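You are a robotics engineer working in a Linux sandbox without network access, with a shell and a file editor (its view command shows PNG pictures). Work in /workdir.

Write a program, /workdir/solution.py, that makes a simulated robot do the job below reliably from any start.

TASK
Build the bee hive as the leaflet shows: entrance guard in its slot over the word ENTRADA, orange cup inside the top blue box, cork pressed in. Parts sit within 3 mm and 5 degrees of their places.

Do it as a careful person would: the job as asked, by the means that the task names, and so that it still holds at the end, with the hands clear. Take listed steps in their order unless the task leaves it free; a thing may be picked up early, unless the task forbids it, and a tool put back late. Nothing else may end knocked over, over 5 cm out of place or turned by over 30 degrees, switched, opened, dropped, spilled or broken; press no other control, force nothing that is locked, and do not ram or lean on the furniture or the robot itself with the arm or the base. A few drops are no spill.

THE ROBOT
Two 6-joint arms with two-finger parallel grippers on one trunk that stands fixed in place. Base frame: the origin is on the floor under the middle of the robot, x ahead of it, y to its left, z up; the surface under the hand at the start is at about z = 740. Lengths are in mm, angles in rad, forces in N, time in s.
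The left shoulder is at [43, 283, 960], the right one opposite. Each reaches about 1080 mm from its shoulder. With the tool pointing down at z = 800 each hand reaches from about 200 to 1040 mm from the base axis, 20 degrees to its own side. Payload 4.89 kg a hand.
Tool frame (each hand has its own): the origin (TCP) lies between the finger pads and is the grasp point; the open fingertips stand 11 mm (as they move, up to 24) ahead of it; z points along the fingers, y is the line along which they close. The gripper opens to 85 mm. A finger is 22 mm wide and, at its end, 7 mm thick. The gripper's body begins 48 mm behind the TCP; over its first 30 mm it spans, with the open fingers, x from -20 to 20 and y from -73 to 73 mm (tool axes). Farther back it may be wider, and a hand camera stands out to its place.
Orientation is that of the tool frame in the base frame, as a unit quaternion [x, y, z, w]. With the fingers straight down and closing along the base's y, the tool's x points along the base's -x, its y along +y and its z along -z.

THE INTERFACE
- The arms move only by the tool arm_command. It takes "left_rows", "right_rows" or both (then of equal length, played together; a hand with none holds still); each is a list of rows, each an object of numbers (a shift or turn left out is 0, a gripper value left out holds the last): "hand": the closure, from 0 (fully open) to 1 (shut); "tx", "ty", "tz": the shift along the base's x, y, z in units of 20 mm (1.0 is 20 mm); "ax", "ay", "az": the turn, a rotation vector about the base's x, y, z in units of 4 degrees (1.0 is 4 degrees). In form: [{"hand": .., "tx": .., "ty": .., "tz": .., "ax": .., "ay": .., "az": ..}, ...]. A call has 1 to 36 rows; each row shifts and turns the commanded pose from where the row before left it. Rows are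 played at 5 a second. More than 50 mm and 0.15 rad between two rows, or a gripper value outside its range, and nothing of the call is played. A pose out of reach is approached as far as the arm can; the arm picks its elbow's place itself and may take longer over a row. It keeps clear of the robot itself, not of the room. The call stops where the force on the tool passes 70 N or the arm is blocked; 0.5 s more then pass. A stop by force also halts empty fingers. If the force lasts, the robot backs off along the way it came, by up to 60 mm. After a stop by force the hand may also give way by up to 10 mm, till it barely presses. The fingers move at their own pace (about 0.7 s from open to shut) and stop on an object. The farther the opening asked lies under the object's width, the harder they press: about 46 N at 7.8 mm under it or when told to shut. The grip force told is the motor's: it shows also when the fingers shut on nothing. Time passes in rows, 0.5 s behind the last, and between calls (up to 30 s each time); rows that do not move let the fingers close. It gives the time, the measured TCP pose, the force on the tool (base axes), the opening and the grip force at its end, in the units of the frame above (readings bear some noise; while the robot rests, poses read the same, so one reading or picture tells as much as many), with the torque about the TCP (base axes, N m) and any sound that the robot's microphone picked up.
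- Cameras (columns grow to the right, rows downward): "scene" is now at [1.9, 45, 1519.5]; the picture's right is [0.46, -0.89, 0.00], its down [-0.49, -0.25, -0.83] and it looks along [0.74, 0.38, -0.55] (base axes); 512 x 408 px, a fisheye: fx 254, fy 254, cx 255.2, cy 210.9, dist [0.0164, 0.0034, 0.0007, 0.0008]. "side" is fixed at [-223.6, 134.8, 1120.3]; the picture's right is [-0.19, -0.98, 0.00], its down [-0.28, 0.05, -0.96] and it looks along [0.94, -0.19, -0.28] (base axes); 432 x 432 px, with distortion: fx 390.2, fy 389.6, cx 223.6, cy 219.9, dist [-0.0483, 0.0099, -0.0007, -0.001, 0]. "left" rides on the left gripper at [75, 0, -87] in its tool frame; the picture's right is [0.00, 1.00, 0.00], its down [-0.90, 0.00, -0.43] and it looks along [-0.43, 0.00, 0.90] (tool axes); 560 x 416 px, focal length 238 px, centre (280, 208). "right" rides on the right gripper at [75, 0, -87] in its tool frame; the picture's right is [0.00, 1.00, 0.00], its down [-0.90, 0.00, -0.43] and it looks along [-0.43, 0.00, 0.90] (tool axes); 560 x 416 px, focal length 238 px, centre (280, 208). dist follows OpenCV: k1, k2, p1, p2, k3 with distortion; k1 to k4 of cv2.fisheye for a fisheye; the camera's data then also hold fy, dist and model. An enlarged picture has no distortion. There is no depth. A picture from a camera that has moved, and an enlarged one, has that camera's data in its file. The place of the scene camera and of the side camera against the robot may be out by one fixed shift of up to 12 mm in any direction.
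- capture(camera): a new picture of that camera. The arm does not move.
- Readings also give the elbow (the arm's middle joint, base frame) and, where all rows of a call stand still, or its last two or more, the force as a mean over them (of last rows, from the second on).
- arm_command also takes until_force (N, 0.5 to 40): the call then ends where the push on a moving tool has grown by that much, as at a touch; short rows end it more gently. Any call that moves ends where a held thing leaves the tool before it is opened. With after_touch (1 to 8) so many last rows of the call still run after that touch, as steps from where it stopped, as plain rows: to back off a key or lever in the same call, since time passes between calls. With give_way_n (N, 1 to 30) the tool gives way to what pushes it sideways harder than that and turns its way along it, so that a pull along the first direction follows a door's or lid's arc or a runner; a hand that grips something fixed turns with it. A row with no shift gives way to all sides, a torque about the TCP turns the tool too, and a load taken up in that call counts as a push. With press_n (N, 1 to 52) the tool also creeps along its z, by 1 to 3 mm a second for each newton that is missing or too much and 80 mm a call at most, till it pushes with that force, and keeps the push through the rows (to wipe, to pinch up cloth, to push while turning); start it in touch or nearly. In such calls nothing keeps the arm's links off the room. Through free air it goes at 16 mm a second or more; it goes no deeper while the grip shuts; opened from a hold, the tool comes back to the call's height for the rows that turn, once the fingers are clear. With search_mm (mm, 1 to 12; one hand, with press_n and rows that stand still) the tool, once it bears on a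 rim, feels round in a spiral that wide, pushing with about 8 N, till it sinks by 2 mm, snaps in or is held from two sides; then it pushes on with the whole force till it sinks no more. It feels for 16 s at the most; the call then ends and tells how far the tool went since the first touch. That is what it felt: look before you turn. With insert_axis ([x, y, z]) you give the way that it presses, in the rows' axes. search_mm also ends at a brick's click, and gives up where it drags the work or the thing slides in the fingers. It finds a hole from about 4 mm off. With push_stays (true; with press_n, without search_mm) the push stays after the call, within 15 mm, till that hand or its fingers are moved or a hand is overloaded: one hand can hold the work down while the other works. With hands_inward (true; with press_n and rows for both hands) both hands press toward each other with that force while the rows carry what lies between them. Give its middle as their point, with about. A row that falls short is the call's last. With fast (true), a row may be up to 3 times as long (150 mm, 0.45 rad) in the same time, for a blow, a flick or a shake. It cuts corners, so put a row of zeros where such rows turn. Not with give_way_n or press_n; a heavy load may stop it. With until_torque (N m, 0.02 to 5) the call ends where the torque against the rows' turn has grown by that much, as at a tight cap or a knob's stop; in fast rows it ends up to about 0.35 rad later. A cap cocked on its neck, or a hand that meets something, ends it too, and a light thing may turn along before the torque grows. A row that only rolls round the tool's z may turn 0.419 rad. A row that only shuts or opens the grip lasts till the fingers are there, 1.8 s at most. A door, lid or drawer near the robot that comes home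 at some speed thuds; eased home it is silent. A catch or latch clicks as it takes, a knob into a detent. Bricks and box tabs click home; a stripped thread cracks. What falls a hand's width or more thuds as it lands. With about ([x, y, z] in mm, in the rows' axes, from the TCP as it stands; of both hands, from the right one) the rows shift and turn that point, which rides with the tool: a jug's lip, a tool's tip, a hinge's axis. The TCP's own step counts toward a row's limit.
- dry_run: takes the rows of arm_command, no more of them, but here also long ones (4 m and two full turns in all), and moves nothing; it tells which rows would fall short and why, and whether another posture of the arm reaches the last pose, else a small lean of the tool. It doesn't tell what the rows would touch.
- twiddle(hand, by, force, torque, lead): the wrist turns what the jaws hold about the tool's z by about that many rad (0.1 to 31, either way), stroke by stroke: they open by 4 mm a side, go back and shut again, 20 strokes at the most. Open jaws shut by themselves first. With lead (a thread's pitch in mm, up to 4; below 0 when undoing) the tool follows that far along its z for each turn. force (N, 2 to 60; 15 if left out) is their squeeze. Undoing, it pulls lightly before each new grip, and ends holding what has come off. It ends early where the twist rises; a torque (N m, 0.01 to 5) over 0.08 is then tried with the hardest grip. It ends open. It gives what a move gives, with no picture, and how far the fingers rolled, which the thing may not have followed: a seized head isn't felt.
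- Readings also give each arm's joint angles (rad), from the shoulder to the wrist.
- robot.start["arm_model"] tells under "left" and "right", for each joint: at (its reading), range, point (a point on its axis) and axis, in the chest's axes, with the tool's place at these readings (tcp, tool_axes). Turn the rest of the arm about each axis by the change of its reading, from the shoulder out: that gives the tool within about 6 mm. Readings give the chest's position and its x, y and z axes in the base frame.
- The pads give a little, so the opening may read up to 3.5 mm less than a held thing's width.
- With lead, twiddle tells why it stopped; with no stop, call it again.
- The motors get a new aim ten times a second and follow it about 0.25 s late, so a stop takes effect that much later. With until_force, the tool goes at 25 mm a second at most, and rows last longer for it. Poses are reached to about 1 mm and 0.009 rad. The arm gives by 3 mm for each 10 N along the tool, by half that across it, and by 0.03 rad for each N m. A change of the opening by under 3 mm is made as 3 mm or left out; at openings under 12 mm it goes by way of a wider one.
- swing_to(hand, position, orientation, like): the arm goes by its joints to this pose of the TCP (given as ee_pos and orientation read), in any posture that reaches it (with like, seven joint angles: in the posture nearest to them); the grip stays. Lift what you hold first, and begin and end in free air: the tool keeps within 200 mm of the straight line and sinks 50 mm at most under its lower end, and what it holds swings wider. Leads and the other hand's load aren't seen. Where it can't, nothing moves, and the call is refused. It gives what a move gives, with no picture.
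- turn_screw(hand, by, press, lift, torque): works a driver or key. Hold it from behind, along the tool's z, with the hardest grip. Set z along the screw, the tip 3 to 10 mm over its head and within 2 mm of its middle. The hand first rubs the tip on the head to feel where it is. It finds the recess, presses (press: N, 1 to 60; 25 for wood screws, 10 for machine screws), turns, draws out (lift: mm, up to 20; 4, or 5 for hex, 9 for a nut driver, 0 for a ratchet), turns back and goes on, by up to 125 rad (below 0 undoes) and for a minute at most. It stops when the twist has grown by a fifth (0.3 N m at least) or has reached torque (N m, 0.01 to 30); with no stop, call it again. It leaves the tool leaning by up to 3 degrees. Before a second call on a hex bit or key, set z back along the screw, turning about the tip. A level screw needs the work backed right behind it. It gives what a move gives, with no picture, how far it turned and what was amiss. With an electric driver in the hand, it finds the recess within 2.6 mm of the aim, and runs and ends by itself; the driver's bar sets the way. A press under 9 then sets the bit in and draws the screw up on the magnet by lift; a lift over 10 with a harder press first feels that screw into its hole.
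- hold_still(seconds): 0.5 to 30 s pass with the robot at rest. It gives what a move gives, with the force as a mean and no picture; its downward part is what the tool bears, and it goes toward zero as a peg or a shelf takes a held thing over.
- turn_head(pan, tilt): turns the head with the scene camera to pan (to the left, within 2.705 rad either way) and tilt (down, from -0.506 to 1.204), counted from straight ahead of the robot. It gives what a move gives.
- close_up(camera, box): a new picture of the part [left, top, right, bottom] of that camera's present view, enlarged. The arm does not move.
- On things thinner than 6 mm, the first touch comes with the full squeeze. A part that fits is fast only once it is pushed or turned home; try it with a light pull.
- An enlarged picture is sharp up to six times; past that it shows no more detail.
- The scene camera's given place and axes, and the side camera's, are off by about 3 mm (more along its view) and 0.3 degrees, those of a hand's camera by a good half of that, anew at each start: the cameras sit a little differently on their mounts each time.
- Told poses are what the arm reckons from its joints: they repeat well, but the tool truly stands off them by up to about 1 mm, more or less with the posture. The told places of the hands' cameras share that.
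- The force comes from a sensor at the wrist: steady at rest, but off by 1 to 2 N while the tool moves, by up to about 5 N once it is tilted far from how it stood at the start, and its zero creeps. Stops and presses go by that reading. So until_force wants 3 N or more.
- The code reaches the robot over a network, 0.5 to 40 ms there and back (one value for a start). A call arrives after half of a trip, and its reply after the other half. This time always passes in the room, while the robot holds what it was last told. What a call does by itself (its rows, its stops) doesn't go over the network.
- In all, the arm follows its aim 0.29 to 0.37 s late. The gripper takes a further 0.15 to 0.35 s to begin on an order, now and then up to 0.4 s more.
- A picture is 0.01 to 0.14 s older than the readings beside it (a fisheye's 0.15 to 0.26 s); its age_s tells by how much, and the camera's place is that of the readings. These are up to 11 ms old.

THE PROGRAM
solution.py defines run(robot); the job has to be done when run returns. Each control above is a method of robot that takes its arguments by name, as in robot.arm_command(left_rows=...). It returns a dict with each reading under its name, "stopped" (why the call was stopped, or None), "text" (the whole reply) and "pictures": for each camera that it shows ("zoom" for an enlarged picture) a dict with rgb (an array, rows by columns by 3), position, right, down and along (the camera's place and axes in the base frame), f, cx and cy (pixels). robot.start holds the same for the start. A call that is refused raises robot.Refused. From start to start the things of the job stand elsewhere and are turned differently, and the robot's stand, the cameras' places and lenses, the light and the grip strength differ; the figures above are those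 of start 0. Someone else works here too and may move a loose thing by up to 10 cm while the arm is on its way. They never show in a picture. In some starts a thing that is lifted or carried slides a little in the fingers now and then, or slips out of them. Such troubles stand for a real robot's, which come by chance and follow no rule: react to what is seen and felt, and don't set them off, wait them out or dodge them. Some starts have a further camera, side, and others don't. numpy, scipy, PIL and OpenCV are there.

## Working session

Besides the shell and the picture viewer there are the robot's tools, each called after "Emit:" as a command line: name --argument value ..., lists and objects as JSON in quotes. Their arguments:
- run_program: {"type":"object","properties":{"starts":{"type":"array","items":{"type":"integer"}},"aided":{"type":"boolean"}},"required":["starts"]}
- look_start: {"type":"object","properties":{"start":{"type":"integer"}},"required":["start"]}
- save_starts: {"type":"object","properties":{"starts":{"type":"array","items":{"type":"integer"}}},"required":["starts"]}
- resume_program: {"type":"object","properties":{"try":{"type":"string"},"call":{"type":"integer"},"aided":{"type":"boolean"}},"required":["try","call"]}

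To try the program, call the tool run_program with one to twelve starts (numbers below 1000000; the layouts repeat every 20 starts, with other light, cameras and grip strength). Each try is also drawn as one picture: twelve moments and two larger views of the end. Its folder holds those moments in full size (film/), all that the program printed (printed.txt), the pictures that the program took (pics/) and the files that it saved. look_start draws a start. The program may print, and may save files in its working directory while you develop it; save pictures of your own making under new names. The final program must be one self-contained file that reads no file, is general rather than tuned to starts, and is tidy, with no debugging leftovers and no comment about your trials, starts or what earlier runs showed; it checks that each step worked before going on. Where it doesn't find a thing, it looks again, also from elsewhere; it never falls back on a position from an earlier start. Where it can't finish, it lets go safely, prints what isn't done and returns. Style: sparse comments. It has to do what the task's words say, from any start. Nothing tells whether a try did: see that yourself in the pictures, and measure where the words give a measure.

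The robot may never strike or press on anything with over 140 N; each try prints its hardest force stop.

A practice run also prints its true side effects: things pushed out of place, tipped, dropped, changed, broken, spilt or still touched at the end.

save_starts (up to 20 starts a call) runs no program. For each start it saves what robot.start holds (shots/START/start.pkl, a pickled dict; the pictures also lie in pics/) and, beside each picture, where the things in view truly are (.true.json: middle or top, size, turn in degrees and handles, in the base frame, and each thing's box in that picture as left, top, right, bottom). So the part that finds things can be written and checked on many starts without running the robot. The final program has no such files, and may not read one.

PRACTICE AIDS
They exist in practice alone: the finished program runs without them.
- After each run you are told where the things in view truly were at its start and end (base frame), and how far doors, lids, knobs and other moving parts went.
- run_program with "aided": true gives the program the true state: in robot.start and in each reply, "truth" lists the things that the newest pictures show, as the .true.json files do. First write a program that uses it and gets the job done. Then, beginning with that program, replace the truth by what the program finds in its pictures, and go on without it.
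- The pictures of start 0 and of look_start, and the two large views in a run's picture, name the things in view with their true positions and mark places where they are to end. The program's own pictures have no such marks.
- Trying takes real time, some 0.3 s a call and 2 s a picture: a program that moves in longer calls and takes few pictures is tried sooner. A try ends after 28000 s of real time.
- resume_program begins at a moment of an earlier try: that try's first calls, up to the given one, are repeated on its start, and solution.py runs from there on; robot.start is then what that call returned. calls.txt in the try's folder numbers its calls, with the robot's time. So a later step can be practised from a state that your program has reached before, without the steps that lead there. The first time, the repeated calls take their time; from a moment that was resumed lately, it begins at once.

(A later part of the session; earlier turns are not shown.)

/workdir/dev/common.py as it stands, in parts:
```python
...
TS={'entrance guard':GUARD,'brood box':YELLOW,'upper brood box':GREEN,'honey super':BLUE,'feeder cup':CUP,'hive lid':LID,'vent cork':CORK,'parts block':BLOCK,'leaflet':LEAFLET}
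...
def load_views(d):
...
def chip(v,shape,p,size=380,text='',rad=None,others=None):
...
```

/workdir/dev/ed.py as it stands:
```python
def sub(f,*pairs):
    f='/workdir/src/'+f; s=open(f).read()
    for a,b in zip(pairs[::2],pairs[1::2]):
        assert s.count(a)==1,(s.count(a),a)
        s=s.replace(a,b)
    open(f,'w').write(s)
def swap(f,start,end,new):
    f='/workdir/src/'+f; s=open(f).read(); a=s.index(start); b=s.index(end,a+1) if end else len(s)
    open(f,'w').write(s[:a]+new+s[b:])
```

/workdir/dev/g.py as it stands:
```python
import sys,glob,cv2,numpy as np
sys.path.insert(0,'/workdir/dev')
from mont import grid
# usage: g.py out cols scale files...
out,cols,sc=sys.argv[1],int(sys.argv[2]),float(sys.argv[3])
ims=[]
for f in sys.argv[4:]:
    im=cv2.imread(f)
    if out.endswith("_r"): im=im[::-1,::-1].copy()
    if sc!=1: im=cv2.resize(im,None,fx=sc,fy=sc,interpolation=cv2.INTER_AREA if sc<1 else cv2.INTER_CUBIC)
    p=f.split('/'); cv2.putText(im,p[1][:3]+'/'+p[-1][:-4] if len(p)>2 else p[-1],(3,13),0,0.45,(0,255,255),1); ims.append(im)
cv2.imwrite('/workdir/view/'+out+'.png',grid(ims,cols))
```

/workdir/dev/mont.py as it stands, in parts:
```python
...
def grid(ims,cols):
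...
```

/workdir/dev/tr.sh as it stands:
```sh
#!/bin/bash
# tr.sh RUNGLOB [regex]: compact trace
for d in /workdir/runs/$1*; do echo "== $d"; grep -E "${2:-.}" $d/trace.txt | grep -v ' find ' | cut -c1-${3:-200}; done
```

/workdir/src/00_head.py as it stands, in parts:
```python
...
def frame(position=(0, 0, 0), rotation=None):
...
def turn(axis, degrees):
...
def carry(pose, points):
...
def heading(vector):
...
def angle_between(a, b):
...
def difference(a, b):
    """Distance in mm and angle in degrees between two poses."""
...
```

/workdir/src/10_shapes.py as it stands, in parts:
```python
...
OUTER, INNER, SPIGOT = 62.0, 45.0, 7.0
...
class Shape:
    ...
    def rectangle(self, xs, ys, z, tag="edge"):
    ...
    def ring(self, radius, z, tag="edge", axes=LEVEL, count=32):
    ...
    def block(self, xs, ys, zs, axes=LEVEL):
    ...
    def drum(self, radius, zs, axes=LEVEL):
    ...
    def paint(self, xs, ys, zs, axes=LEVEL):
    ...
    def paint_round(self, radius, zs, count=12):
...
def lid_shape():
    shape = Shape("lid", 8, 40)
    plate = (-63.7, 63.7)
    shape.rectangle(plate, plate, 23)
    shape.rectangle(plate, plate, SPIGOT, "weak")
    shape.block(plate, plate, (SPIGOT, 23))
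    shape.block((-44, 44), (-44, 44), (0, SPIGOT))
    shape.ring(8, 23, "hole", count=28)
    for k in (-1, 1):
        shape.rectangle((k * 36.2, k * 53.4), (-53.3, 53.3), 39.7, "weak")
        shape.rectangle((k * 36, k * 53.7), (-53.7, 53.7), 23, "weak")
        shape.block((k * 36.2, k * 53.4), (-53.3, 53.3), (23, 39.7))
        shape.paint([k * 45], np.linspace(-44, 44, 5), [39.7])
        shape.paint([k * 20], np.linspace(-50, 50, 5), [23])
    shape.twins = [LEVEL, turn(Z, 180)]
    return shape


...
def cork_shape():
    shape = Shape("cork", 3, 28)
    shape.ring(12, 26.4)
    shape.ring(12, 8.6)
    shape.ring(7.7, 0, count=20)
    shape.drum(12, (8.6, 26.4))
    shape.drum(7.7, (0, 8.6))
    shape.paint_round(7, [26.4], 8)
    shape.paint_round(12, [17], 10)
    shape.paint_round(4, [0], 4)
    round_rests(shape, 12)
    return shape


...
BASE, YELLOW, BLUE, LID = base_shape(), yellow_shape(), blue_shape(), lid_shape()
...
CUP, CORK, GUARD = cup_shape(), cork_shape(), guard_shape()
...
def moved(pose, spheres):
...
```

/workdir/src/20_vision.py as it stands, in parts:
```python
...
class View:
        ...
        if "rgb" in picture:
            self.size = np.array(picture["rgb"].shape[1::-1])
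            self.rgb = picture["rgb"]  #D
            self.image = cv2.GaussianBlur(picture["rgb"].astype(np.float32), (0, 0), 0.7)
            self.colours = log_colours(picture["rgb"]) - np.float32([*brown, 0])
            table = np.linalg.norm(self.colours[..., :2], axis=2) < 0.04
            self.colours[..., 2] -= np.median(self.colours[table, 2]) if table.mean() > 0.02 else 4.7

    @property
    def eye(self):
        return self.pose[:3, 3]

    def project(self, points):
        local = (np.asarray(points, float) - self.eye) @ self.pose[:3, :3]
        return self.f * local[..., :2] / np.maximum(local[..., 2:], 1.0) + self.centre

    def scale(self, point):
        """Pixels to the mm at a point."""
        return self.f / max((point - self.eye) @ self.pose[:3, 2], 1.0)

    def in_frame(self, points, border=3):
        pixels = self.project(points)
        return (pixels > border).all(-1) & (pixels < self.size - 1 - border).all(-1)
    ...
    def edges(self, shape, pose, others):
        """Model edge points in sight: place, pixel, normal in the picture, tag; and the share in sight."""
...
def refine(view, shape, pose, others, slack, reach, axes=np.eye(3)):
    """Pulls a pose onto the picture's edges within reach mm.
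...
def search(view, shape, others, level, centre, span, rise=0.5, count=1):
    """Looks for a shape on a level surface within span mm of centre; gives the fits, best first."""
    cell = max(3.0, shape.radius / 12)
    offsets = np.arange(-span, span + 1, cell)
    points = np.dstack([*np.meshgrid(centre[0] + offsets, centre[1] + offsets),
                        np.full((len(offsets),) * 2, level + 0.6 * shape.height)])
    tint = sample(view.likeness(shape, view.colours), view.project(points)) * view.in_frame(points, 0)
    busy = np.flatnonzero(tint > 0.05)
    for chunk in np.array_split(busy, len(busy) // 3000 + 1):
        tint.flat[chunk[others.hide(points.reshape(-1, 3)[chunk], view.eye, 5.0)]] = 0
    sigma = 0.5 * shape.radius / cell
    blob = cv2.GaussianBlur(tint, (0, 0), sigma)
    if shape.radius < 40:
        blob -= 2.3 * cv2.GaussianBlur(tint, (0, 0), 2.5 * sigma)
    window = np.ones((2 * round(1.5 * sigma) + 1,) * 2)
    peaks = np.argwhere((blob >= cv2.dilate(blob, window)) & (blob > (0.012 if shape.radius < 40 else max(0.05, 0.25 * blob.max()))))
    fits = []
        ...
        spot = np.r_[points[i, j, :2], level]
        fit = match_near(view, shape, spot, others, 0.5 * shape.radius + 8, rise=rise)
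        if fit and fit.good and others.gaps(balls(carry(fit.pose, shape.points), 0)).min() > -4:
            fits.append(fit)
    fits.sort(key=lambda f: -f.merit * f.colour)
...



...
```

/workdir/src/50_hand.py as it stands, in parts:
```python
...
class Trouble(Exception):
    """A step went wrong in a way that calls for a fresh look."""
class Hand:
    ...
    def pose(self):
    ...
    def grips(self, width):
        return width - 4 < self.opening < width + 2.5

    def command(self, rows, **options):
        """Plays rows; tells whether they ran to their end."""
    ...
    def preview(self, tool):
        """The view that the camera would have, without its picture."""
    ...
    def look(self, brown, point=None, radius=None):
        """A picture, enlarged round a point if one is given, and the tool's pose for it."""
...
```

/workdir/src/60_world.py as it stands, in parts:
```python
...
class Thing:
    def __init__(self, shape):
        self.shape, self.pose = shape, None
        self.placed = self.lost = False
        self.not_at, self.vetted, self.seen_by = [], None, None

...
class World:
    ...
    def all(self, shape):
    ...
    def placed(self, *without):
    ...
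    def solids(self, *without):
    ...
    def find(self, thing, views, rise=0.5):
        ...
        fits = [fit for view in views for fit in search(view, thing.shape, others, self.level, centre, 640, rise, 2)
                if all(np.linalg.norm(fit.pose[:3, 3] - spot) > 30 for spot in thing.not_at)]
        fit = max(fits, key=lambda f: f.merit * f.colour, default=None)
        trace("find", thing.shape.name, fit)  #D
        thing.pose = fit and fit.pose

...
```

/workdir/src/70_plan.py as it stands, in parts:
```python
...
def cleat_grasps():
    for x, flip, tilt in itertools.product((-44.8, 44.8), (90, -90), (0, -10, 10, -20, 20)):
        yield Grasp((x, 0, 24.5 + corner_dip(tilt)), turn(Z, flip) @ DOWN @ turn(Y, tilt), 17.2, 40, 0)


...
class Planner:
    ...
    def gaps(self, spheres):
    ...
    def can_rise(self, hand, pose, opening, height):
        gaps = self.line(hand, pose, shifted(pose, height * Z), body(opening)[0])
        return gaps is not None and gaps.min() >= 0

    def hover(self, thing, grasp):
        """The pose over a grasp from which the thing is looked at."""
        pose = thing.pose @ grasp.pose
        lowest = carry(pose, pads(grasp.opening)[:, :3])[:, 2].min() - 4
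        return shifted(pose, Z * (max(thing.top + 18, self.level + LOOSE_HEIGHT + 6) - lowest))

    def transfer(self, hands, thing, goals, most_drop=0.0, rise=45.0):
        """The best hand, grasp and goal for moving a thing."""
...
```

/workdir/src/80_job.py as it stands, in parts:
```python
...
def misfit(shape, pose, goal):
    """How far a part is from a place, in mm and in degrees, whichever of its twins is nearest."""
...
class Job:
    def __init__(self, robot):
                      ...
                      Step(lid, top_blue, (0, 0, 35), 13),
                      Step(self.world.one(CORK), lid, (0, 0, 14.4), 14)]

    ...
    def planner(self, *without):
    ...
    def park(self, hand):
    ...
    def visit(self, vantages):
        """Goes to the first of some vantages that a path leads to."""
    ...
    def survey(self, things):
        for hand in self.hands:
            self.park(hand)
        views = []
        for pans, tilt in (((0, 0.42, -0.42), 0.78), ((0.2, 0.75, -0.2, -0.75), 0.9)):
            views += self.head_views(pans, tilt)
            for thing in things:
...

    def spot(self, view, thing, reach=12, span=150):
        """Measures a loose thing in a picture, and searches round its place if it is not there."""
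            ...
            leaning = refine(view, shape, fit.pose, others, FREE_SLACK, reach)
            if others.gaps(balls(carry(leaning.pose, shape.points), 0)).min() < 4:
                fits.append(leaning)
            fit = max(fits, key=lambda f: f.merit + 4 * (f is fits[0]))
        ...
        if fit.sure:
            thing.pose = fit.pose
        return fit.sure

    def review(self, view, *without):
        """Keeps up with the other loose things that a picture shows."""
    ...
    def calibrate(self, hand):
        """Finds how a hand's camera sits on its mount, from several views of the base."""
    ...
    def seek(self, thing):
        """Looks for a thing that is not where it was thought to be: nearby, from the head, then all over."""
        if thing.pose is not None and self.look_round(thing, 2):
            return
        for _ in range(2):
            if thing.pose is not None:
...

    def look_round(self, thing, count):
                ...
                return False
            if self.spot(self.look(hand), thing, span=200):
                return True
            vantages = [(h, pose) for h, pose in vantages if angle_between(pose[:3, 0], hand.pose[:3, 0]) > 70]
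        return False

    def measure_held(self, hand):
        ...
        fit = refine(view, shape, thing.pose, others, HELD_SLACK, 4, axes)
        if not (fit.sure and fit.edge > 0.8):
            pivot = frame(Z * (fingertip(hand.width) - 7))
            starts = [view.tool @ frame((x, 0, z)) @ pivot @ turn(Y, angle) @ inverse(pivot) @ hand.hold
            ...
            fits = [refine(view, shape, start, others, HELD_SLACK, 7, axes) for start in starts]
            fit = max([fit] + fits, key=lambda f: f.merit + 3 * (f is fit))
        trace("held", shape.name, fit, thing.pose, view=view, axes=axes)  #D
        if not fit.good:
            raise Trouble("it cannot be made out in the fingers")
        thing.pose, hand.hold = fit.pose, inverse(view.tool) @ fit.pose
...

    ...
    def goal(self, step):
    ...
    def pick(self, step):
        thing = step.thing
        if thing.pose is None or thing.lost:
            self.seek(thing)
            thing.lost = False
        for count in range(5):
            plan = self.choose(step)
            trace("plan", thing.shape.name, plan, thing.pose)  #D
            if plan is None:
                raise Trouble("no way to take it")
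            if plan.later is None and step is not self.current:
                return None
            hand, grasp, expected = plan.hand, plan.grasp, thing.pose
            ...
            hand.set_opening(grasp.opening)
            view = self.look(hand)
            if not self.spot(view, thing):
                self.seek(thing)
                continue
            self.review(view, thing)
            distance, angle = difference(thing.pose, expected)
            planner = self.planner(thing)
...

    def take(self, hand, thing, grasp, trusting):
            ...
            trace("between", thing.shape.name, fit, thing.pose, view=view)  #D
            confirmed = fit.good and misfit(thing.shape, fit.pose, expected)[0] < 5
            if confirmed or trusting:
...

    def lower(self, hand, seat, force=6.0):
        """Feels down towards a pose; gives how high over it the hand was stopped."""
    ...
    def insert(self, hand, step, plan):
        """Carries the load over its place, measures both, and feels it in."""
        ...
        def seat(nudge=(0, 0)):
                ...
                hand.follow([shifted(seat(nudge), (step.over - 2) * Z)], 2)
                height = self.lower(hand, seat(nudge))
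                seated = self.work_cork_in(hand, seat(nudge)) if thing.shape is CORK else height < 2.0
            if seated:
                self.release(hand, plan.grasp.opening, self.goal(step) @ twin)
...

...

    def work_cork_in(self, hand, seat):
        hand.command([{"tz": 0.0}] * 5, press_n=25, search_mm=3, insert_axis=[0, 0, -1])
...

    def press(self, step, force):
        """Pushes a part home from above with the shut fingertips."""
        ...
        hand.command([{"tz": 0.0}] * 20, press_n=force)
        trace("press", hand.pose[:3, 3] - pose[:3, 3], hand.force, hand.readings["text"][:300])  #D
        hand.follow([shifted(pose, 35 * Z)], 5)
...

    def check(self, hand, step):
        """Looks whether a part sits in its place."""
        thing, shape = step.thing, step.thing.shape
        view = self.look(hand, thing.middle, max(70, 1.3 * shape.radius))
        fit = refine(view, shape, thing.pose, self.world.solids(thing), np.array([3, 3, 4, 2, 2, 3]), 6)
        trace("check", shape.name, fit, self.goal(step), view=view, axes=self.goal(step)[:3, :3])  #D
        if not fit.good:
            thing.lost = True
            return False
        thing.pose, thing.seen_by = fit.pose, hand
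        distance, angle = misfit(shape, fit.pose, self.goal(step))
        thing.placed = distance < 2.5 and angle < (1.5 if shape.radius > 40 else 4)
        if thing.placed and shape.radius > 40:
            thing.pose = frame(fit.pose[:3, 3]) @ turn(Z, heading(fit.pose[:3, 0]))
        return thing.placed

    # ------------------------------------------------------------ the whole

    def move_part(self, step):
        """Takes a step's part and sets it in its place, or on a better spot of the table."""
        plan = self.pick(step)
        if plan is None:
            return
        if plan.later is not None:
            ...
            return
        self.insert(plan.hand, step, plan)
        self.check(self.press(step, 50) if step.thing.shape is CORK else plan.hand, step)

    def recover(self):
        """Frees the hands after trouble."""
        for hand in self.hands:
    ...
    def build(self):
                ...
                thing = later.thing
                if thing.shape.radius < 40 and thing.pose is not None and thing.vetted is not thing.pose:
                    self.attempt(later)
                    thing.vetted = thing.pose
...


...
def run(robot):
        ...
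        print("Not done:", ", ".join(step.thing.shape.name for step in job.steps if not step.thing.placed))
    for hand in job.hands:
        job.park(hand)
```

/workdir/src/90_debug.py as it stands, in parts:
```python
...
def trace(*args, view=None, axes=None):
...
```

```bash
cd /workdir && head -12 runs/012_start42/trace.txt | cut -c1-150; ls runs/012_start42/pics | head; cd runs/012_start42/pics; python3 /workdir/dev/g.py a 3 1 $(ls *zoom*.png | head -3)
```

```text
c8 1s find yellow box [[868.7, 183.7, 737.3] yaw -99.7 tilt 0.0 e0.98 c1.00 s1.00 m74 r27]
c8 1s find green box [[872.5, -139.1, 739.1] yaw 110.0 tilt 0.0 e0.97 c1.00 s1.00 m62]
c8 4s find blue box [[677.7, -140.2, 739.2] yaw 80.5 tilt 0.0 e0.98 c0.99 s1.00 m73]
c8 7s find blue box [[677.6, -140.2, 739.3] yaw 80.5 tilt 0.0 e0.98 c0.99 s1.00 m73]
c8 8s find lid [[742.9, -331.2, 740.3] yaw 51.9 tilt 0.0 e0.91 c0.89 s1.00 m37]
c8 12s find base [[788.3, 16.9, 743.5] yaw -89.9 tilt 0.0 e0.98 c0.88 s1.00 m72]
c8 16s find parts block [[839.6, 312.4, 741.7] yaw -89.7 tilt 0.0 e1.00 c0.87 s1.00 m32]
c8 17s find cup [[630.2, 11.0, 737.7] yaw -0.0 tilt 0.0 e0.99 c0.74 s1.00 m17]
c8 19s find cork [[641.0, 66.2, 738.3] yaw 0.0 tilt 0.0 e0.92 c0.71 s1.00 m9]
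c8 28s find guard [[957.6, 146.6, 769.3] yaw 88.4 tilt 128.0 e0.87 c0.89 s0.76 m4]
c10 29s #1 calibrate left [[782.9, 11.4, 742.2] yaw -90.1 tilt 0.0 e0.95 c0.74 s1.00 m66] d[-5.4, -5.4, -1.3] w[-0.0, -0.0, -0.2]
c12 29s #2 calibrate left [[783.8, 11.1, 743.8] yaw -90.1 tilt 0.0 e0.92 c0.79 s0.96 m63] d[1.0, -0.3, 1.6] w[0.0, 0.0, -0.0]
000_left.json
000_left.png
000_right.json
000_right.png
000_scene.json
000_scene.png
000_side.json
000_side.png
005_zoom.json
005_zoom.png
```

View /workdir/view/a.png

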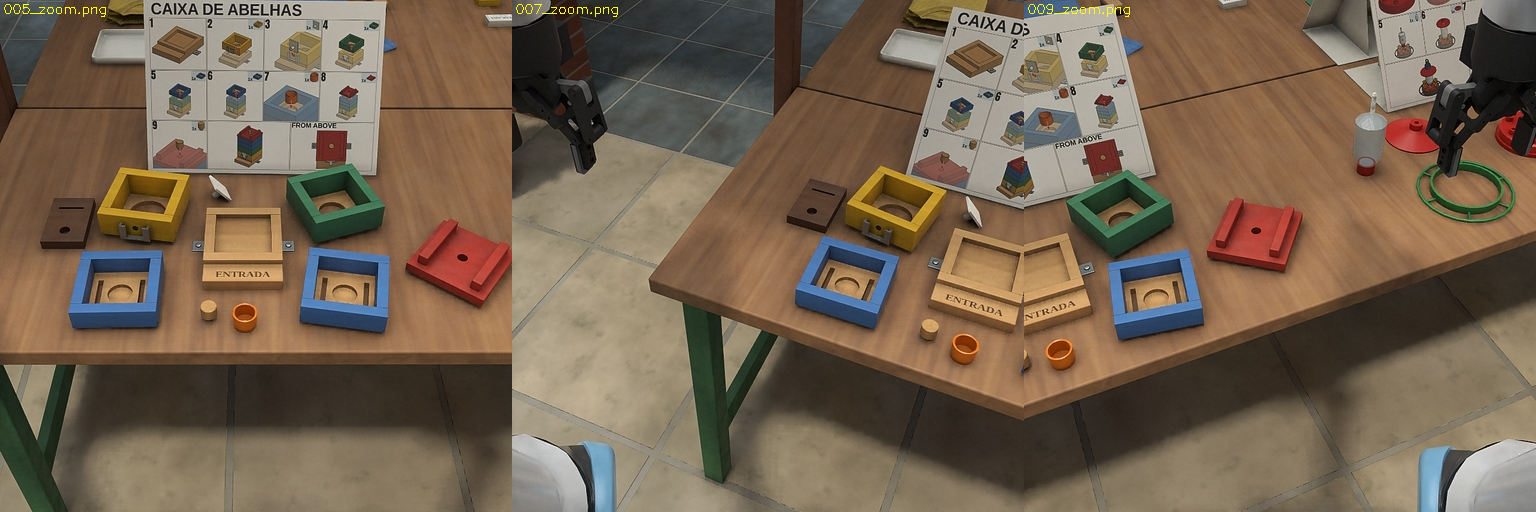

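```bash
cd /workdir && python3 - <<'E'
exec(open('dev/ed.py').read())
sub('10_shapes.py',
'''        shape.rectangle((k * 36.2, k * 53.4), (-53.3, 53.3), 39.7, "weak")
        shape.rectangle((k * 36, k * 53.7), (-53.7, 53.7), 23, "weak")
        shape.block((k * 36.2, k * 53.4), (-53.3, 53.3), (23, 39.7))
        shape.paint([k * 45], np.linspace(-44, 44, 5), [39.7])
''','''        cleat = (k * 36.4, k * 51.5), (-53.3, 53.3)
        shape.rectangle(*cleat, 39.9)
        shape.rectangle(*cleat, 23, "weak")
        shape.block(*cleat, (23, 39.9))
        shape.paint([k * 44], np.linspace(-44, 44, 5), [39.9])
''',
'''    shape.rectangle(plate, plate, SPIGOT, "weak")
    shape.block(plate, plate, (SPIGOT, 23))
    shape.block((-44, 44), (-44, 44), (0, SPIGOT))
    shape.ring(8, 23, "hole", count=28)''','''    shape.rectangle(plate, plate, 7.6, "weak")
    shape.block(plate, plate, (7.6, 23))
    shape.block((-44, 44), (-44, 44), (0, 7.6))
    shape.ring(7.9, 23, count=28)''',
'''    shape.ring(12, 26.4)
    shape.ring(12, 8.6)
    shape.ring(7.7, 0, count=20)
    shape.drum(12, (8.6, 26.4))
    shape.drum(7.7, (0, 8.6))
    shape.paint_round(7, [26.4], 8)
''','''    shape.ring(11.1, 27.9, "weak")
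    shape.ring(11.95, 26.8)
    shape.ring(11.95, 9.7)
    shape.ring(7.7, 0.8, count=20)
    shape.drum(11.95, (9.7, 26.8))
    shape.drum(11.1, (26.8, 27.9))
    shape.drum(7.7, (0.8, 9.7))
    shape.paint_round(7, [27.9], 8)
''','shape.paint_round(4, [0], 4)','shape.paint_round(4, [0.8], 4)')
sub('70_plan.py','itertools.product((-44.8, 44.8), (90, -90)','itertools.product((-44, 44), (90, -90)','@ turn(Y, tilt), 17.2, 40, 0)','@ turn(Y, tilt), 16, 38, 0)')
sub('50_hand.py','''        return width - 4 < self.opening < width + 2.5
''','''        return width - 4 < self.opening < width + 2.5 and self.readings[self.name + "_grip_force"] > 4
''')
sub('20_vision.py','''    @property
    def merit(self):''','''    @property
    def crisp(self):
        """The edges alone leave no doubt, whatever the shade does to the colour."""
        return self.in_sight > 0.25 and self.edge > 0.82

    @property
    def merit(self):''')
sub('60_world.py','''                if all(np.linalg.norm(fit.pose[:3, 3] - spot) > 30 for spot in thing.not_at)]
        fit = max(fits, key=lambda f: f.merit * f.colour, default=None)
''','''                if all(np.linalg.norm(fit.pose[:3, 3] - spot) > 30 for spot in thing.not_at)]
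        fit = max(fits, key=lambda f: f.merit * f.colour, default=None)
        thing.front_seen = bool(fit) and fit.rails > 5
''','self.placed = self.lost = False','self.placed = self.lost = self.front_seen = False')
sub('20_vision.py','''        if fit and fit.good and others.gaps(balls(carry(fit.pose, shape.points), 0)).min() > -4:
''','''        if fit and fit.good and others.room_for(shape, fit.pose) > -4:
''')
sub('10_shapes.py','''        return gaps


def balls''','''        return gaps

    def room_for(self, shape, pose):
        """How near a shape comes to these solids; below zero where it would be inside them."""
        cores = [np.r_[axes[:3, 3], half.min()] for axes, half, _ in shape.solids]
        return self.gaps(moved(pose, np.vstack([balls(shape.points, 0), cores]))).min()


def balls''')
sub('80_job.py','lid, (0, 0, 14.4), 14)','lid, (0, 0, 13), 15)',
'''            if others.gaps(balls(carry(leaning.pose, shape.points), 0)).min() < 4:
''','''            if others.room_for(shape, leaning.pose) < 4:
''',
'''            thing.pose = fit.pose
        return fit.sure

    def review''','''            thing.front_seen = fit.rails > 5 or (thing.front_seen and difference(thing.pose, fit.pose)[1] < 30)
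            thing.pose = fit.pose
        return fit.sure

    def review''',
'''        if not (fit.sure and fit.edge > 0.8):
            pivot''','''        if not fit.crisp:
            pivot''',
'''            fit = max([fit] + fits, key=lambda f: f.merit + 3 * (f is fit))
''','''            fit = max([fit] + fits, key=lambda f: f.evidence + 3 * (f is fit))
''','''        if not fit.good:
            raise Trouble("it cannot be made out''','''        if fit.edge < 0.6:
            raise Trouble("it cannot be made out''',
'confirmed = fit.good and misfit','confirmed = (fit.good or fit.crisp) and misfit',
'''        if thing.pose is None or thing.lost:
            self.seek(thing)
            thing.lost = False
        for count in range(5):
''','''        for count in range(5):
            if thing.pose is None or thing.lost or (thing.shape is YELLOW and not thing.front_seen):
                self.seek(thing)
''',
'''            if plan is None:
                raise Trouble("no way to take it")
''','''            if plan is None:
                thing.lost = True
                raise Trouble("no way to take it")
''',
'''                self.seek(thing)
                continue
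''','''                thing.lost = True
                continue
''',
'''            if self.spot(self.look(hand), thing, span=200):
                return True
''','''            view = self.look(hand)
            if self.spot(view, thing, span=200) and (thing.front_seen or thing.shape is not YELLOW):
                self.review(view, thing)
                thing.lost = False
                return True
''',
'if thing.pose is not None and self.look_round(thing, 2):\n            return\n        for _','if thing.pose is not None and self.look_round(thing, 3):\n            return\n        for _',
'            if thing.pose is not None and self.look_round(thing, 2):','            if thing.pose is not None and self.look_round(thing, 3):',
'''                height = self.lower(hand, seat(nudge))
                seated = self.work_cork_in(hand, seat(nudge)) if thing.shape is CORK else height < 2.0
''','''                height = self.lower(hand, seat(nudge))
                seated = self.push_cork_in(hand, seat(nudge), height) if thing.shape is CORK else height < 2.0
''',
'''        for hand in self.hands:
            self.calibrate(hand)
''','''        for hand in self.hands:
            self.calibrate(hand)
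        for thing in self.world.things:
            thing.lost = thing.shape in (GUARD, CORK, CUP)
''',
'''                if thing.shape.radius < 40 and thing.pose is not None and thing.vetted is not thing.pose:
''','''                if thing.shape.radius < 40 and (thing.lost or thing.vetted is not thing.pose):
''',
'''        self.insert(plan.hand, step, plan)
        self.check(self.press(step, 50) if step.thing.shape is CORK else plan.hand, step)
''','''        self.insert(plan.hand, step, plan)
        hand = self.press(step, 50) if step.thing.shape is CORK else plan.hand
        if not self.check(hand, step) and step.thing.shape in (GUARD, LID, CORK) and not step.thing.lost:
            self.check(self.press(step, 52 if step.thing.shape is CORK else 12), step)
''')
swap('80_job.py','    def work_cork_in','    def press(','''    def push_cork_in(self, hand, seat, height):
        if height > 9.3:
            return False
        hand.command([{"tz": 0.0}] * 12, press_n=25, insert_axis=[0, 0, -1])
        trace("cork", hand.pose[:3, 3] - seat[:3, 3], hand.force, "heard" in hand.readings["text"])  #D
        return hand.pose[2, 3] - seat[2, 3] < 7

''')
sub('80_job.py','''hand.force, hand.readings["text"][:300])  #D''','''hand.force, "heard" in hand.readings["text"])  #D''')
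swap('80_job.py','    def check(self','    # ------------------------------------------------------------ the whole','''    def check(self, hand, step):
        """Looks whether a part sits in its place, and again from other sides if it seems not to."""
        thing, shape, small = step.thing, step.thing.shape, step.thing.shape.radius < 40
        others, expected, thing.lost = self.world.solids(thing), thing.pose, True
        slack = np.array([1.2, 1.2, 4, 2, 2, 3] if small else [3, 3, 4, 2, 2, 3])
        vantages = self.planner().vantages([hand], thing, self.world.placed(thing), distances=(0.9, 1.3))
        for count in range(3):
            if count or hand.preview(hand.pose).edges(shape, expected, others)[4] < 0.6:
                self.visit(vantages)
            view = self.look(hand, thing.middle, max(70, 1.3 * shape.radius))
            fit = refine(view, shape, expected, others, slack, 6)
            trace("check", shape.name, fit, self.goal(step), view=view, axes=self.goal(step)[:3, :3])  #D
            if fit.sure or fit.crisp:
                thing.pose, thing.seen_by, thing.lost = fit.pose, hand, False
                distance, angle = misfit(shape, fit.pose, self.goal(step))
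                thing.placed = distance < 2.3 and angle < (4 if small else 1.5)
            if thing.placed:
                thing.pose = frame(fit.pose[:3, 3]) @ turn(Z, heading(fit.pose[:3, 0]))
                break
            vantages = [(h, pose) for h, pose in vantages if angle_between(pose[:3, 0], hand.pose[:3, 0]) > 40]
        return thing.placed

''')
sub('80_job.py','''    for hand in job.hands:
        job.park(hand)''','''    for hand in job.hands:
        try:
            job.park(hand)
        except Trouble as trouble:
            print(trouble)''')
E
dev/build.sh
```

```text
1863 solution.py
```

Emit:
run_program --starts '[40,42,43,45,46,47]'

```text
start 40: the program ran to its end; ended at 507 s after 260 calls; force stops 0; side effects: none; picture: runs/013_start40/film.png
truly, at the start (base frame, mm): entrance guard middle [448.0, 289.0, 753.0], turned 162.0 degrees; brood box middle [626.0, 158.0, 766.0], turned -73.0 degrees; upper brood box middle [863.0, -48.0, 766.0], turned -51.0 degrees; honey super middle [473.0, 67.0, 761.0], turned -130.0 degrees; honey super middle [723.0, -198.0, 761.0], turned 154.0 degrees; feeder cup middle [396.0, 150.0, 753.0], turned -41.0 degrees; hive lid middle [888.0, -319.0, 760.0], turned 168.0 degrees; vent cork middle [551.0, -73.0, 754.0], turned 122.0 degrees; leaflet middle [847.0, 249.0, 873.0], turned -42.0 degrees; parts block middle [516.0, 240.0, 748.0], turned -45.0 degrees
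truly, at the end (base frame, mm): entrance guard middle [638.0, -55.0, 799.0], turned -45.0 degrees; brood box middle [687.0, -6.0, 791.0], turned -45.0 degrees; upper brood box middle [690.0, -4.0, 836.0], turned -45.0 degrees; honey super middle [691.0, -3.0, 876.0], turned -45.0 degrees; honey super middle [691.0, -2.0, 911.0], turned 135.0 degrees; feeder cup middle [691.0, -3.0, 908.0], turned -32.0 degrees; hive lid middle [690.0, -2.0, 945.0], turned 136.0 degrees; vent cork middle [690.0, -2.0, 951.0], turned 119.0 degrees; parts block middle [516.0, 240.0, 748.0], turned -45.0 degrees
yellow box: in its place
guard: in its place
green box: in its place
blue box: in its place
blue box: in its place
cup: in its place
lid: stopped on the way
lid: in its place
cork: in its place

start 42: the program ran to its end; ended at 508 s after 268 calls; force stops 0; side effects: none; picture: runs/013_start42/film.png
truly, at the start (base frame, mm): entrance guard middle [913.0, 57.0, 753.0], turned -162.0 degrees; brood box middle [856.0, 176.0, 766.0], turned -100.0 degrees; upper brood box middle [865.0, -143.0, 766.0], turned -70.0 degrees; honey super middle [671.0, 195.0, 761.0], turned -89.0 degrees; honey super middle [671.0, -145.0, 761.0], turned -99.0 degrees; feeder cup middle [622.0, 6.0, 753.0], turned -115.0 degrees; hive lid middle [738.0, -336.0, 760.0], turned 52.0 degrees; vent cork middle [633.0, 59.0, 754.0], turned 100.0 degrees; parts block middle [835.0, 305.0, 748.0], turned -90.0 degrees
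truly, at the end (base frame, mm): entrance guard middle [713.0, 11.0, 799.0], turned -90.0 degrees; brood box middle [782.0, 10.0, 791.0], turned -90.0 degrees; upper brood box middle [786.0, 10.0, 836.0], turned -90.0 degrees; honey super middle [785.0, 10.0, 911.0], turned -90.0 degrees; honey super middle [785.0, 10.0, 876.0], turned -90.0 degrees; feeder cup middle [785.0, 10.0, 908.0], turned -115.0 degrees; hive lid middle [785.0, 11.0, 945.0], turned 90.0 degrees; vent cork middle [785.0, 11.0, 951.0], turned 85.0 degrees
yellow box: in its place
guard: in its place
green box: in its place
blue box: in its place
blue box: in its place
cup: in its place
lid: in its place
cork: in its place

start 43: the program ran to its end; ended at 526 s after 272 calls; force stops 0; side effects: none; picture: runs/013_start43/film.png
truly, at the start (base frame, mm): entrance guard middle [679.0, 442.0, 753.0], turned 19.0 degrees; brood box middle [898.0, 226.0, 766.0], turned -14.0 degrees; upper brood box middle [934.0, -90.0, 766.0], turned 13.0 degrees; honey super middle [737.0, 253.0, 761.0], turned -173.0 degrees; honey super middle [749.0, -188.0, 761.0], turned 1.0 degrees; feeder cup middle [677.0, 386.0, 753.0], turned 27.0 degrees; hive lid middle [895.0, -364.0, 760.0], turned 165.0 degrees; vent cork middle [658.0, 91.0, 754.0], turned -8.0 degrees; feeder bottle middle [880.0, -545.0, 822.0], turned 180.0 degrees; parts block middle [885.0, 355.0, 748.0], turned -90.0 degrees
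truly, at the end (base frame, mm): entrance guard middle [763.0, 59.0, 799.0], turned -90.0 degrees; brood box middle [832.0, 59.0, 791.0], turned -90.0 degrees; upper brood box middle [836.0, 59.0, 836.0], turned 90.0 degrees; honey super middle [836.0, 60.0, 911.0], turned -90.0 degrees; honey super middle [837.0, 60.0, 876.0], turned 90.0 degrees; feeder cup middle [837.0, 61.0, 908.0], turned -33.0 degrees; hive lid middle [836.0, 61.0, 945.0], turned -90.0 degrees; vent cork middle [836.0, 61.0, 951.0], turned -23.0 degrees
yellow box: in its place
guard: in its place
green box: in its place
blue box: in its place
blue box: in its place
cup: in its place
lid: in its place
cork: in its place

start 45: the program ran to its end; ended at 691 s after 300 calls; force stops 0; side effects: none; picture: runs/013_start45/film.png
truly, at the start (base frame, mm): entrance guard middle [904.0, 431.0, 753.0], turned -123.0 degrees; brood box middle [894.0, 152.0, 766.0], turned -91.0 degrees; upper brood box middle [845.0, -132.0, 766.0], turned 18.0 degrees; honey super middle [682.0, 165.0, 761.0], turned 46.0 degrees; honey super middle [669.0, -219.0, 761.0], turned -112.0 degrees; feeder cup middle [689.0, 317.0, 753.0], turned 84.0 degrees; hive lid middle [881.0, -308.0, 760.0], turned -15.0 degrees; vent cork middle [903.0, 26.0, 754.0], turned 101.0 degrees; parts block middle [835.0, 305.0, 748.0], turned -90.0 degrees
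truly, at the end (base frame, mm): entrance guard middle [712.0, 10.0, 799.0], turned -90.0 degrees; brood box middle [781.0, 9.0, 791.0], turned -90.0 degrees; upper brood box middle [785.0, 9.0, 836.0], turned 90.0 degrees; honey super middle [785.0, 10.0, 911.0], turned 90.0 degrees; honey super middle [785.0, 10.0, 876.0], turned -90.0 degrees; feeder cup middle [785.0, 10.0, 908.0], turned 39.0 degrees; hive lid middle [785.0, 10.0, 945.0], turned -90.0 degrees; vent cork middle [903.0, 26.0, 754.0], turned 101.0 degrees
cork: it could not be taken
yellow box: in its place
cork: no way to take it
guard: no way to take it
guard: in its place
cork: no way to take it
green box: in its place
cork: no way to take it
blue box: in its place
cork: no way to take it
blue box: in its place
cork: no way to take it
cup: in its place
cork: no way to take it
lid: in its place
cork: no way to take it
cork: no way to take it
cork: no way to take it
Stopped: the cork could not be put in its place
Not done: cork

start 46: the program ran to its end; ended at 503 s after 254 calls; force stops 0; side effects: none; picture: runs/013_start46/film.png
truly, at the start (base frame, mm): entrance guard middle [606.0, 227.0, 753.0], turned -96.0 degrees; brood box middle [825.0, 81.0, 766.0], turned -79.0 degrees; upper brood box middle [800.0, -254.0, 766.0], turned -79.0 degrees; honey super middle [643.0, 69.0, 761.0], turned -95.0 degrees; honey super middle [606.0, -419.0, 761.0], turned 178.0 degrees; feeder cup middle [637.0, 304.0, 753.0], turned -61.0 degrees; hive lid middle [833.0, -428.0, 760.0], turned -171.0 degrees; vent cork middle [884.0, 222.0, 754.0], turned -120.0 degrees; parts block middle [785.0, 205.0, 748.0], turned -90.0 degrees; feeder bottle middle [780.0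, -695.0, 822.0], turned -180.0 degrees
truly, at the end (base frame, mm): entrance guard middle [662.0, -89.0, 799.0], turned -90.0 degrees; brood box middle [731.0, -90.0, 791.0], turned -90.0 degrees; upper brood box middle [735.0, -90.0, 836.0], turned -90.0 degrees; honey super middle [735.0, -90.0, 876.0], turned -90.0 degrees; honey super middle [735.0, -91.0, 911.0], turned -90.0 degrees; feeder cup middle [734.0, -90.0, 908.0], turned -106.0 degrees; hive lid middle [735.0, -91.0, 945.0], turned -90.0 degrees; vent cork middle [735.0, -91.0, 951.0], turned -151.0 degrees
yellow box: in its place
guard: in its place
green box: in its place
blue box: in its place
blue box: in its place
cup: in its place
lid: in its place
cork: in its place

start 47: the program ran to its end; ended at 599 s after 319 calls; force stops 0; side effects: none; picture: runs/013_start47/film.png
truly, at the start (base frame, mm): entrance guard middle [690.0, 276.0, 753.0], turned 179.0 degrees; brood box middle [846.0, 162.0, 766.0], turned 59.0 degrees; upper brood box middle [857.0, -143.0, 766.0], turned 74.0 degrees; honey super middle [653.0, 159.0, 761.0], turned -25.0 degrees; honey super middle [674.0, -166.0, 761.0], turned -110.0 degrees; feeder cup middle [767.0, 391.0, 753.0], turned -86.0 degrees; hive lid middle [805.0, -363.0, 760.0], turned -115.0 degrees; vent cork middle [717.0, 317.0, 754.0], turned 123.0 degrees; parts block middle [835.0, 305.0, 748.0], turned -90.0 degrees
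truly, at the end (base frame, mm): entrance guard middle [712.0, 10.0, 799.0], turned -90.0 degrees; brood box middle [782.0, 9.0, 791.0], turned -90.0 degrees; upper brood box middle [786.0, 10.0, 836.0], turned 90.0 degrees; honey super middle [785.0, 10.0, 911.0], turned 90.0 degrees; honey super middle [786.0, 10.0, 876.0], turned 90.0 degrees; feeder cup middle [786.0, 11.0, 908.0], turned -146.0 degrees; hive lid middle [786.0, 10.0, 945.0], turned -90.0 degrees; vent cork middle [717.0, 317.0, 754.0], turned 123.0 degrees
cork: no way to take it
yellow box: in its place
cork: no way to take it
guard: in its place
green box: in its place
blue box: in its place
blue box: in its place
cup: in its place
lid: in its place
cork: it could not be taken
cork: it could not be taken
cork: it could not be taken
Stopped: the cork could not be put in its place
Not done: cork
```

```bash
cd /workdir && dev/tr.sh 013_start45 'cork' 150 | head -24; dev/tr.sh 013_start47 'cork' 150 | head -12;  dev/tr.sh 013_start47 'cork' 150 | tail -8; cat > dev/slips.py <<'E'
import sys,glob,re,numpy as np
for d in sorted(glob.glob('/workdir/runs/'+sys.argv[1]+'*')):
    out=[]
    for l in open(d+'/trace.txt'):
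        m=re.search(r'^(c\d+) .* held (.*?) \[\[.* d(\[.*?\]) w(\[.*?\])',l)
        if m and (np.linalg.norm(eval(m[3]))>2.5 or np.linalg.norm(eval(m[4]))>4): out.append(f'{m[1]} {m[2]} d{m[3]} w{m[4]}')
        if 'STOP' in l: out.append(l.split()[0]+' '+re.sub(r'stopped in|; the comm.*?(?=\[)|\(.*? hand\)','',l[l.index('STOP'):].strip()))
    g=[float(l.split()[4]) for l in open(d+'/trace.txt') if ' grip ' in l]
    print(d.split('/')[-1],'grip',max(g,default=0),*out,sep='\n    ' if out else ' ')
E
python3 dev/slips.py 013
```

```text
== /workdir/runs/013_start45
c32 33s #13 spot cork [[902.9, 25.1, 740.3] yaw 0.0 tilt 0.0 e0.91 c0.49 s1.00 m8] d[-7.2, -2.4, 0.3] w[-0.0, -0.0, 0.0]
c32 33s plan cork [right cost 0.7 later 1.2000749338900272 drop 0.0 place lean 15 cam 165 at [643.0, -386.0, 740.0]] from [903.0, 25.0, 740.0] lean 15
c36 34s #15 spot cork [[907.1, 28.9, 768.1] yaw -0.0 tilt 180.0 e0.66 c0.51 s1.00 m7] d[4.2, 3.8, -0.2] w[-180.0, -0.0, -0.0]
c39 34s #16 spot cork [[903.2, 25.1, 740.1] yaw 0.0 tilt 0.0 e0.88 c0.42 s1.00 m7] d[0.3, 0.0, -0.2] w[0.0, -0.0, 0.0]
c39 35s plan cork [right cost 0.7 later 1.2000749338900272 drop 0.0 place lean 15 cam 165 at [643.0, -386.0, 740.0]] from [903.0, 25.0, 740.0] lean 15
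c43 36s #18 spot cork [[922.6, 39.2, 752.2] yaw -57.5 tilt 90.0 e0.58 c0.75 s1.00 m3] d[7.6, 6.6, -1.9] w[81.7, -44.8, -44.8]
c46 37s #19 spot cork [[903.4, 24.9, 740.0] yaw 0.0 tilt 0.0 e0.82 c0.60 s1.00 m7] d[0.2, -0.2, -0.1] w[0.0, -0.0, 0.0]
c46 37s plan cork [right cost 0.7 later 1.2000749338900272 drop 0.0 place lean 15 cam 165 at [643.0, -386.0, 740.0]] from [903.0, 25.0, 740.0] lean 15
c50 38s #21 spot cork [[907.3, 29.0, 768.1] yaw -0.0 tilt 180.0 e0.64 c0.50 s1.00 m6] d[3.8, 4.1, 0.2] w[-180.0, -0.1, -0.0]
c53 38s #22 spot cork [[903.2, 25.0, 739.8] yaw 0.1 tilt 0.0 e0.89 c0.42 s1.00 m7] d[-0.2, 0.1, -0.1] w[0.0, -0.0, 0.1]
c53 39s plan cork [right cost 0.7 later 1.2000749338900272 drop 0.0 place lean 15 cam 165 at [643.0, -386.0, 740.0]] from [903.0, 25.0, 740.0] lean 15
c57 39s #24 spot cork [[907.0, 29.0, 768.1] yaw -0.0 tilt 180.0 e0.64 c0.50 s1.00 m6] d[3.9, 4.0, 0.3] w[180.0, 0.2, 0.0]
c60 40s #25 spot cork [[902.7, 24.9, 739.8] yaw 0.2 tilt 0.0 e0.86 c0.44 s1.00 m7] d[-0.5, -0.1, -0.0] w[0.0, -0.0, 0.0]
c60 40s plan cork [right cost 0.7 later 1.2000749338900272 drop 0.0 place lean 15 cam 165 at [643.0, -386.0, 740.0]] from [903.0, 25.0, 740.0] lean 15
c64 41s #27 spot cork [[892.2, 19.7, 752.1] yaw 121.1 tilt 90.0 e0.58 c0.46 s1.00 m3] d[1.5, 2.0, -1.7] w[51.5, 91.5, 91.4]
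c70 42s #31 spot cork [[906.2, 16.6, 768.3] yaw 0.0 tilt 180.0 e0.60 c0.46 s1.00 m5] d[3.5, -8.2, 0.5] w[180.0, 0.3, 0.0]
c88 42s #36 spot cork [[903.5, 25.0, 739.6] yaw 0.1 tilt 0.0 e0.94 c0.44 s1.00 m8] d[0.9, 0.1, -0.2] w[-0.0, -0.0, -0.1]
c88 43s plan cork [right cost 1.8 later 1.188667915638498 drop 0.0 place lean 15 cam 165 at [643.0, -386.0, 740.0]] from [904.0, 25.0, 740.0] lean 15
c92 43s #38 spot cork [[903.0, 26.5, 739.6] yaw 0.1 tilt 0.0 e0.89 c0.09 s1.00 m-99] d[-0.6, 1.5, 0.0] w[-0.0, -0.0, -0.0]
c95 44s #39 spot cork [[903.2, 25.1, 740.0] yaw 0.1 tilt 0.0 e0.87 c0.37 s1.00 m6] d[-0.4, 0.1, 0.4] w[-0.0, -0.0, -0.1]
c95 44s plan cork [right cost 1.8 later 1.188667915638498 drop 0.0 place lean 15 cam 165 at [643.0, -386.0, 740.0]] from [903.0, 25.0, 740.0] lean 15
c99 44s #41 spot cork [[926.2, 27.5, 752.2] yaw -86.2 tilt 90.0 e0.56 c0.65 s1.00 m2] d[9.0, 1.5, -1.8] w[71.1, -66.4, -66.5]
c102 45s #42 spot cork [[907.1, 23.4, 768.0] yaw 0.0 tilt 180.0 e0.77 c0.60 s1.00 m8] d[4.0, -1.7, 0.1] w[180.0, 0.1, 0.0]
== /workdir/runs/013_start47
c28 33s #14 spot cork [[716.5, 317.2, 740.0] yaw 0.0 tilt 0.0 e0.97 c0.43 s1.00 m7] d[-11.9, -6.1, 2.0] w[-78.1, 53.2, 53.2]
c30 34s #18 spot cork [[716.1, 314.9, 767.9] yaw -0.0 tilt 180.0 e0.75 c0.64 s1.00 m9] d[-0.4, -2.3, -0.0] w[-180.0, 0.0, -0.0]
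c32 35s #20 spot cork [[717.4, 317.3, 767.9] yaw 0.0 tilt 180.0 e0.68 c0.70 s1.00 m5] d[1.4, 2.4, -0.0] w[0.0, -0.0, 0.0]
c34 36s #21 spot cork [[715.8, 319.1, 767.8] yaw -0.0 tilt 180.0 e0.66 c0.80 s1.00 m4] d[-0.2, 4.2, -0.2] w[0.0, -0.0, -0.0]
c36 36s #22 spot cork [[715.8, 315.4, 768.0] yaw -0.1 tilt 180.0 e0.74 c0.66 s1.00 m7] d[-0.3, 0.6, 0.0] w[-0.0, -0.0, -0.1]
c36 39s plan cork None from [716.0, 315.0, 768.0]
c38 40s #30 spot cork [[713.3, 322.3, 768.0] yaw -0.2 tilt 180.0 e0.80 c0.56 s1.00 m8] d[-2.5, 6.8, -0.0] w[0.0, -0.0, -0.0]
c61 41s #39 spot cork [[717.8, 317.7, 768.0] yaw -0.2 tilt 180.0 e0.68 c0.74 s1.00 m5] d[4.5, -4.6, 0.0] w[-0.0, -0.0, -0.0]
c63 42s #40 spot cork [[715.9, 318.6, 767.8] yaw -0.1 tilt 180.0 e0.69 c0.77 s1.00 m5] d[2.6, -3.7, -0.2] w[0.0, -0.0, 0.1]
c65 42s #41 spot cork [[716.6, 315.8, 768.1] yaw -0.2 tilt 180.0 e0.73 c0.69 s1.00 m6] d[3.3, -6.4, 0.1] w[-0.0, -0.0, -0.1]
c65 45s plan cork None from [717.0, 316.0, 768.0]
c305 73s plan cork [left cost 1.0 later None drop 0.0 place lean 0 cam 150 at [784.0, 10.0, 937.0]] from [716.0, 317.0, 740.0] lean 0
c308 74s #131 spot cork [[720.0, 317.3, 768.3] yaw -0.0 tilt 180.0 e0.63 c0.48 s1.00 m5] d[3.6, -0.1, 0.2] w[180.0, 0.2, 0.1]
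c310 74s #132 spot cork [[716.5, 317.4, 740.3] yaw 0.1 tilt 0.1 e0.95 c0.35 s1.00 m5] d[0.2, 0.0, 0.2] w[0.0, -0.0, 0.0]
c310 74s plan cork [left cost 1.0 later None drop 0.0 place lean 0 cam 150 at [784.0, 10.0, 937.0]] from [717.0, 317.0, 740.0] lean 0
c313 74s #134 spot cork [[720.3, 317.1, 768.2] yaw 0.0 tilt 180.0 e0.67 c0.53 s1.00 m8] d[3.8, -0.3, -0.1] w[180.0, 0.2, 0.1]
c315 74s #135 spot cork [[716.5, 317.4, 740.6] yaw 0.2 tilt 0.1 e0.97 c0.38 s1.00 m6] d[-0.1, -0.0, 0.3] w[0.0, -0.0, 0.1]
c315 75s plan cork [left cost 1.0 later None drop 0.0 place lean 0 cam 150 at [784.0, 10.0, 937.0]] from [716.0, 317.0, 741.0] lean 0
c318 75s #137 spot cork [[720.1, 317.1, 768.2] yaw 0.0 tilt 180.0 e0.70 c0.53 s1.00 m9] d[3.6, -0.4, -0.3] w[180.0, 0.3, 0.1]
013_start40
    grip
    71.0
    c106 green box d[0.3, 0.1, 3.3] w[-0.3, 0.6, -0.2]
    c201 STOP right  row 5 : the held thing left the tool[0.4, -0.3, 0.0] [784.4, -185.7, 855.8] 413.50
013_start42 grip 62.1
013_start43 grip 50.5
013_start45 grip 44.2
013_start46 grip 36.1
013_start47 grip 62.3
```

```bash
cd /workdir && cat > dev/chips.py <<'E'
# chips.py RUN n1 n2 ... : enlarged overlays of trace pictures
exec(open('/workdir/dev/common.py').read())
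args=sys.argv[1:]; ims=[]
for a in args:
    if '_' in a: V=load_views(glob.glob('/workdir/runs/'+a+'*')[0]); continue
    k=int(a); w,name,v,p=V[k-1]; s=next(s for s in TS.values() if s.name==name) if name!='base' else BASE
    ims.append(chip(v,s,p,300,f'{k} {w}',rad=1.7*s.radius if s.radius<40 else None))
cv2.imwrite('/workdir/view/a.png',grid(ims,min(5,len(ims))))
E
python3 dev/chips.py 013_start45 13 15 18 36 38 013_start47 14 18 30 131 132; python3 dev/calls.py 013_start40 195 203
```

```text
195 r 11 [0.1, -0.1, -43.3] {'until_force': 5} t 407.0 [844.2, -309.5, 789.1] F [0.2, -0.6, 0.7] gap 36.7 0.1  
196 close_up right
197 r 3 [0, 0, 0] {} t 408.9 [844.2, -309.5, 789.1] F [0.2, -0.6, 0.5] gap 15.9 71.0  
198 r 4 [0.0, 0.0, 20.0] {} t 410.4 [844.2, -309.8, 808.9] F [0.0, -0.1, -1.6] gap 15.9 70.2  
199 close_up right
200 r 2 [0.0, 0.0, 55.0] {} t 412.1 [844.3, -309.7, 864.1] F [-0.2, 0.0, -1.9] gap 15.9 70.6  
201 r 6 [-80.7, 155.9, -10.3] {} t 413.5 [784.4, -185.7, 855.8] F [0.4, -0.3, 0.0] gap 0.0 56.5 row 5 (right hand): the held thing left the tool; the comma 
202 r 3 [0, 0, 0] {} t 415.4 [784.3, -185.5, 856.0] F [0.1, -0.4, 0.1] gap 30.8 0.1  
203 r 8 [69.1, -27.5, 114.0] {} t 417.9 [853.8, -213.4, 969.9] F [-0.2, -0.2, -0.1] gap 30.8 0.2  
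```

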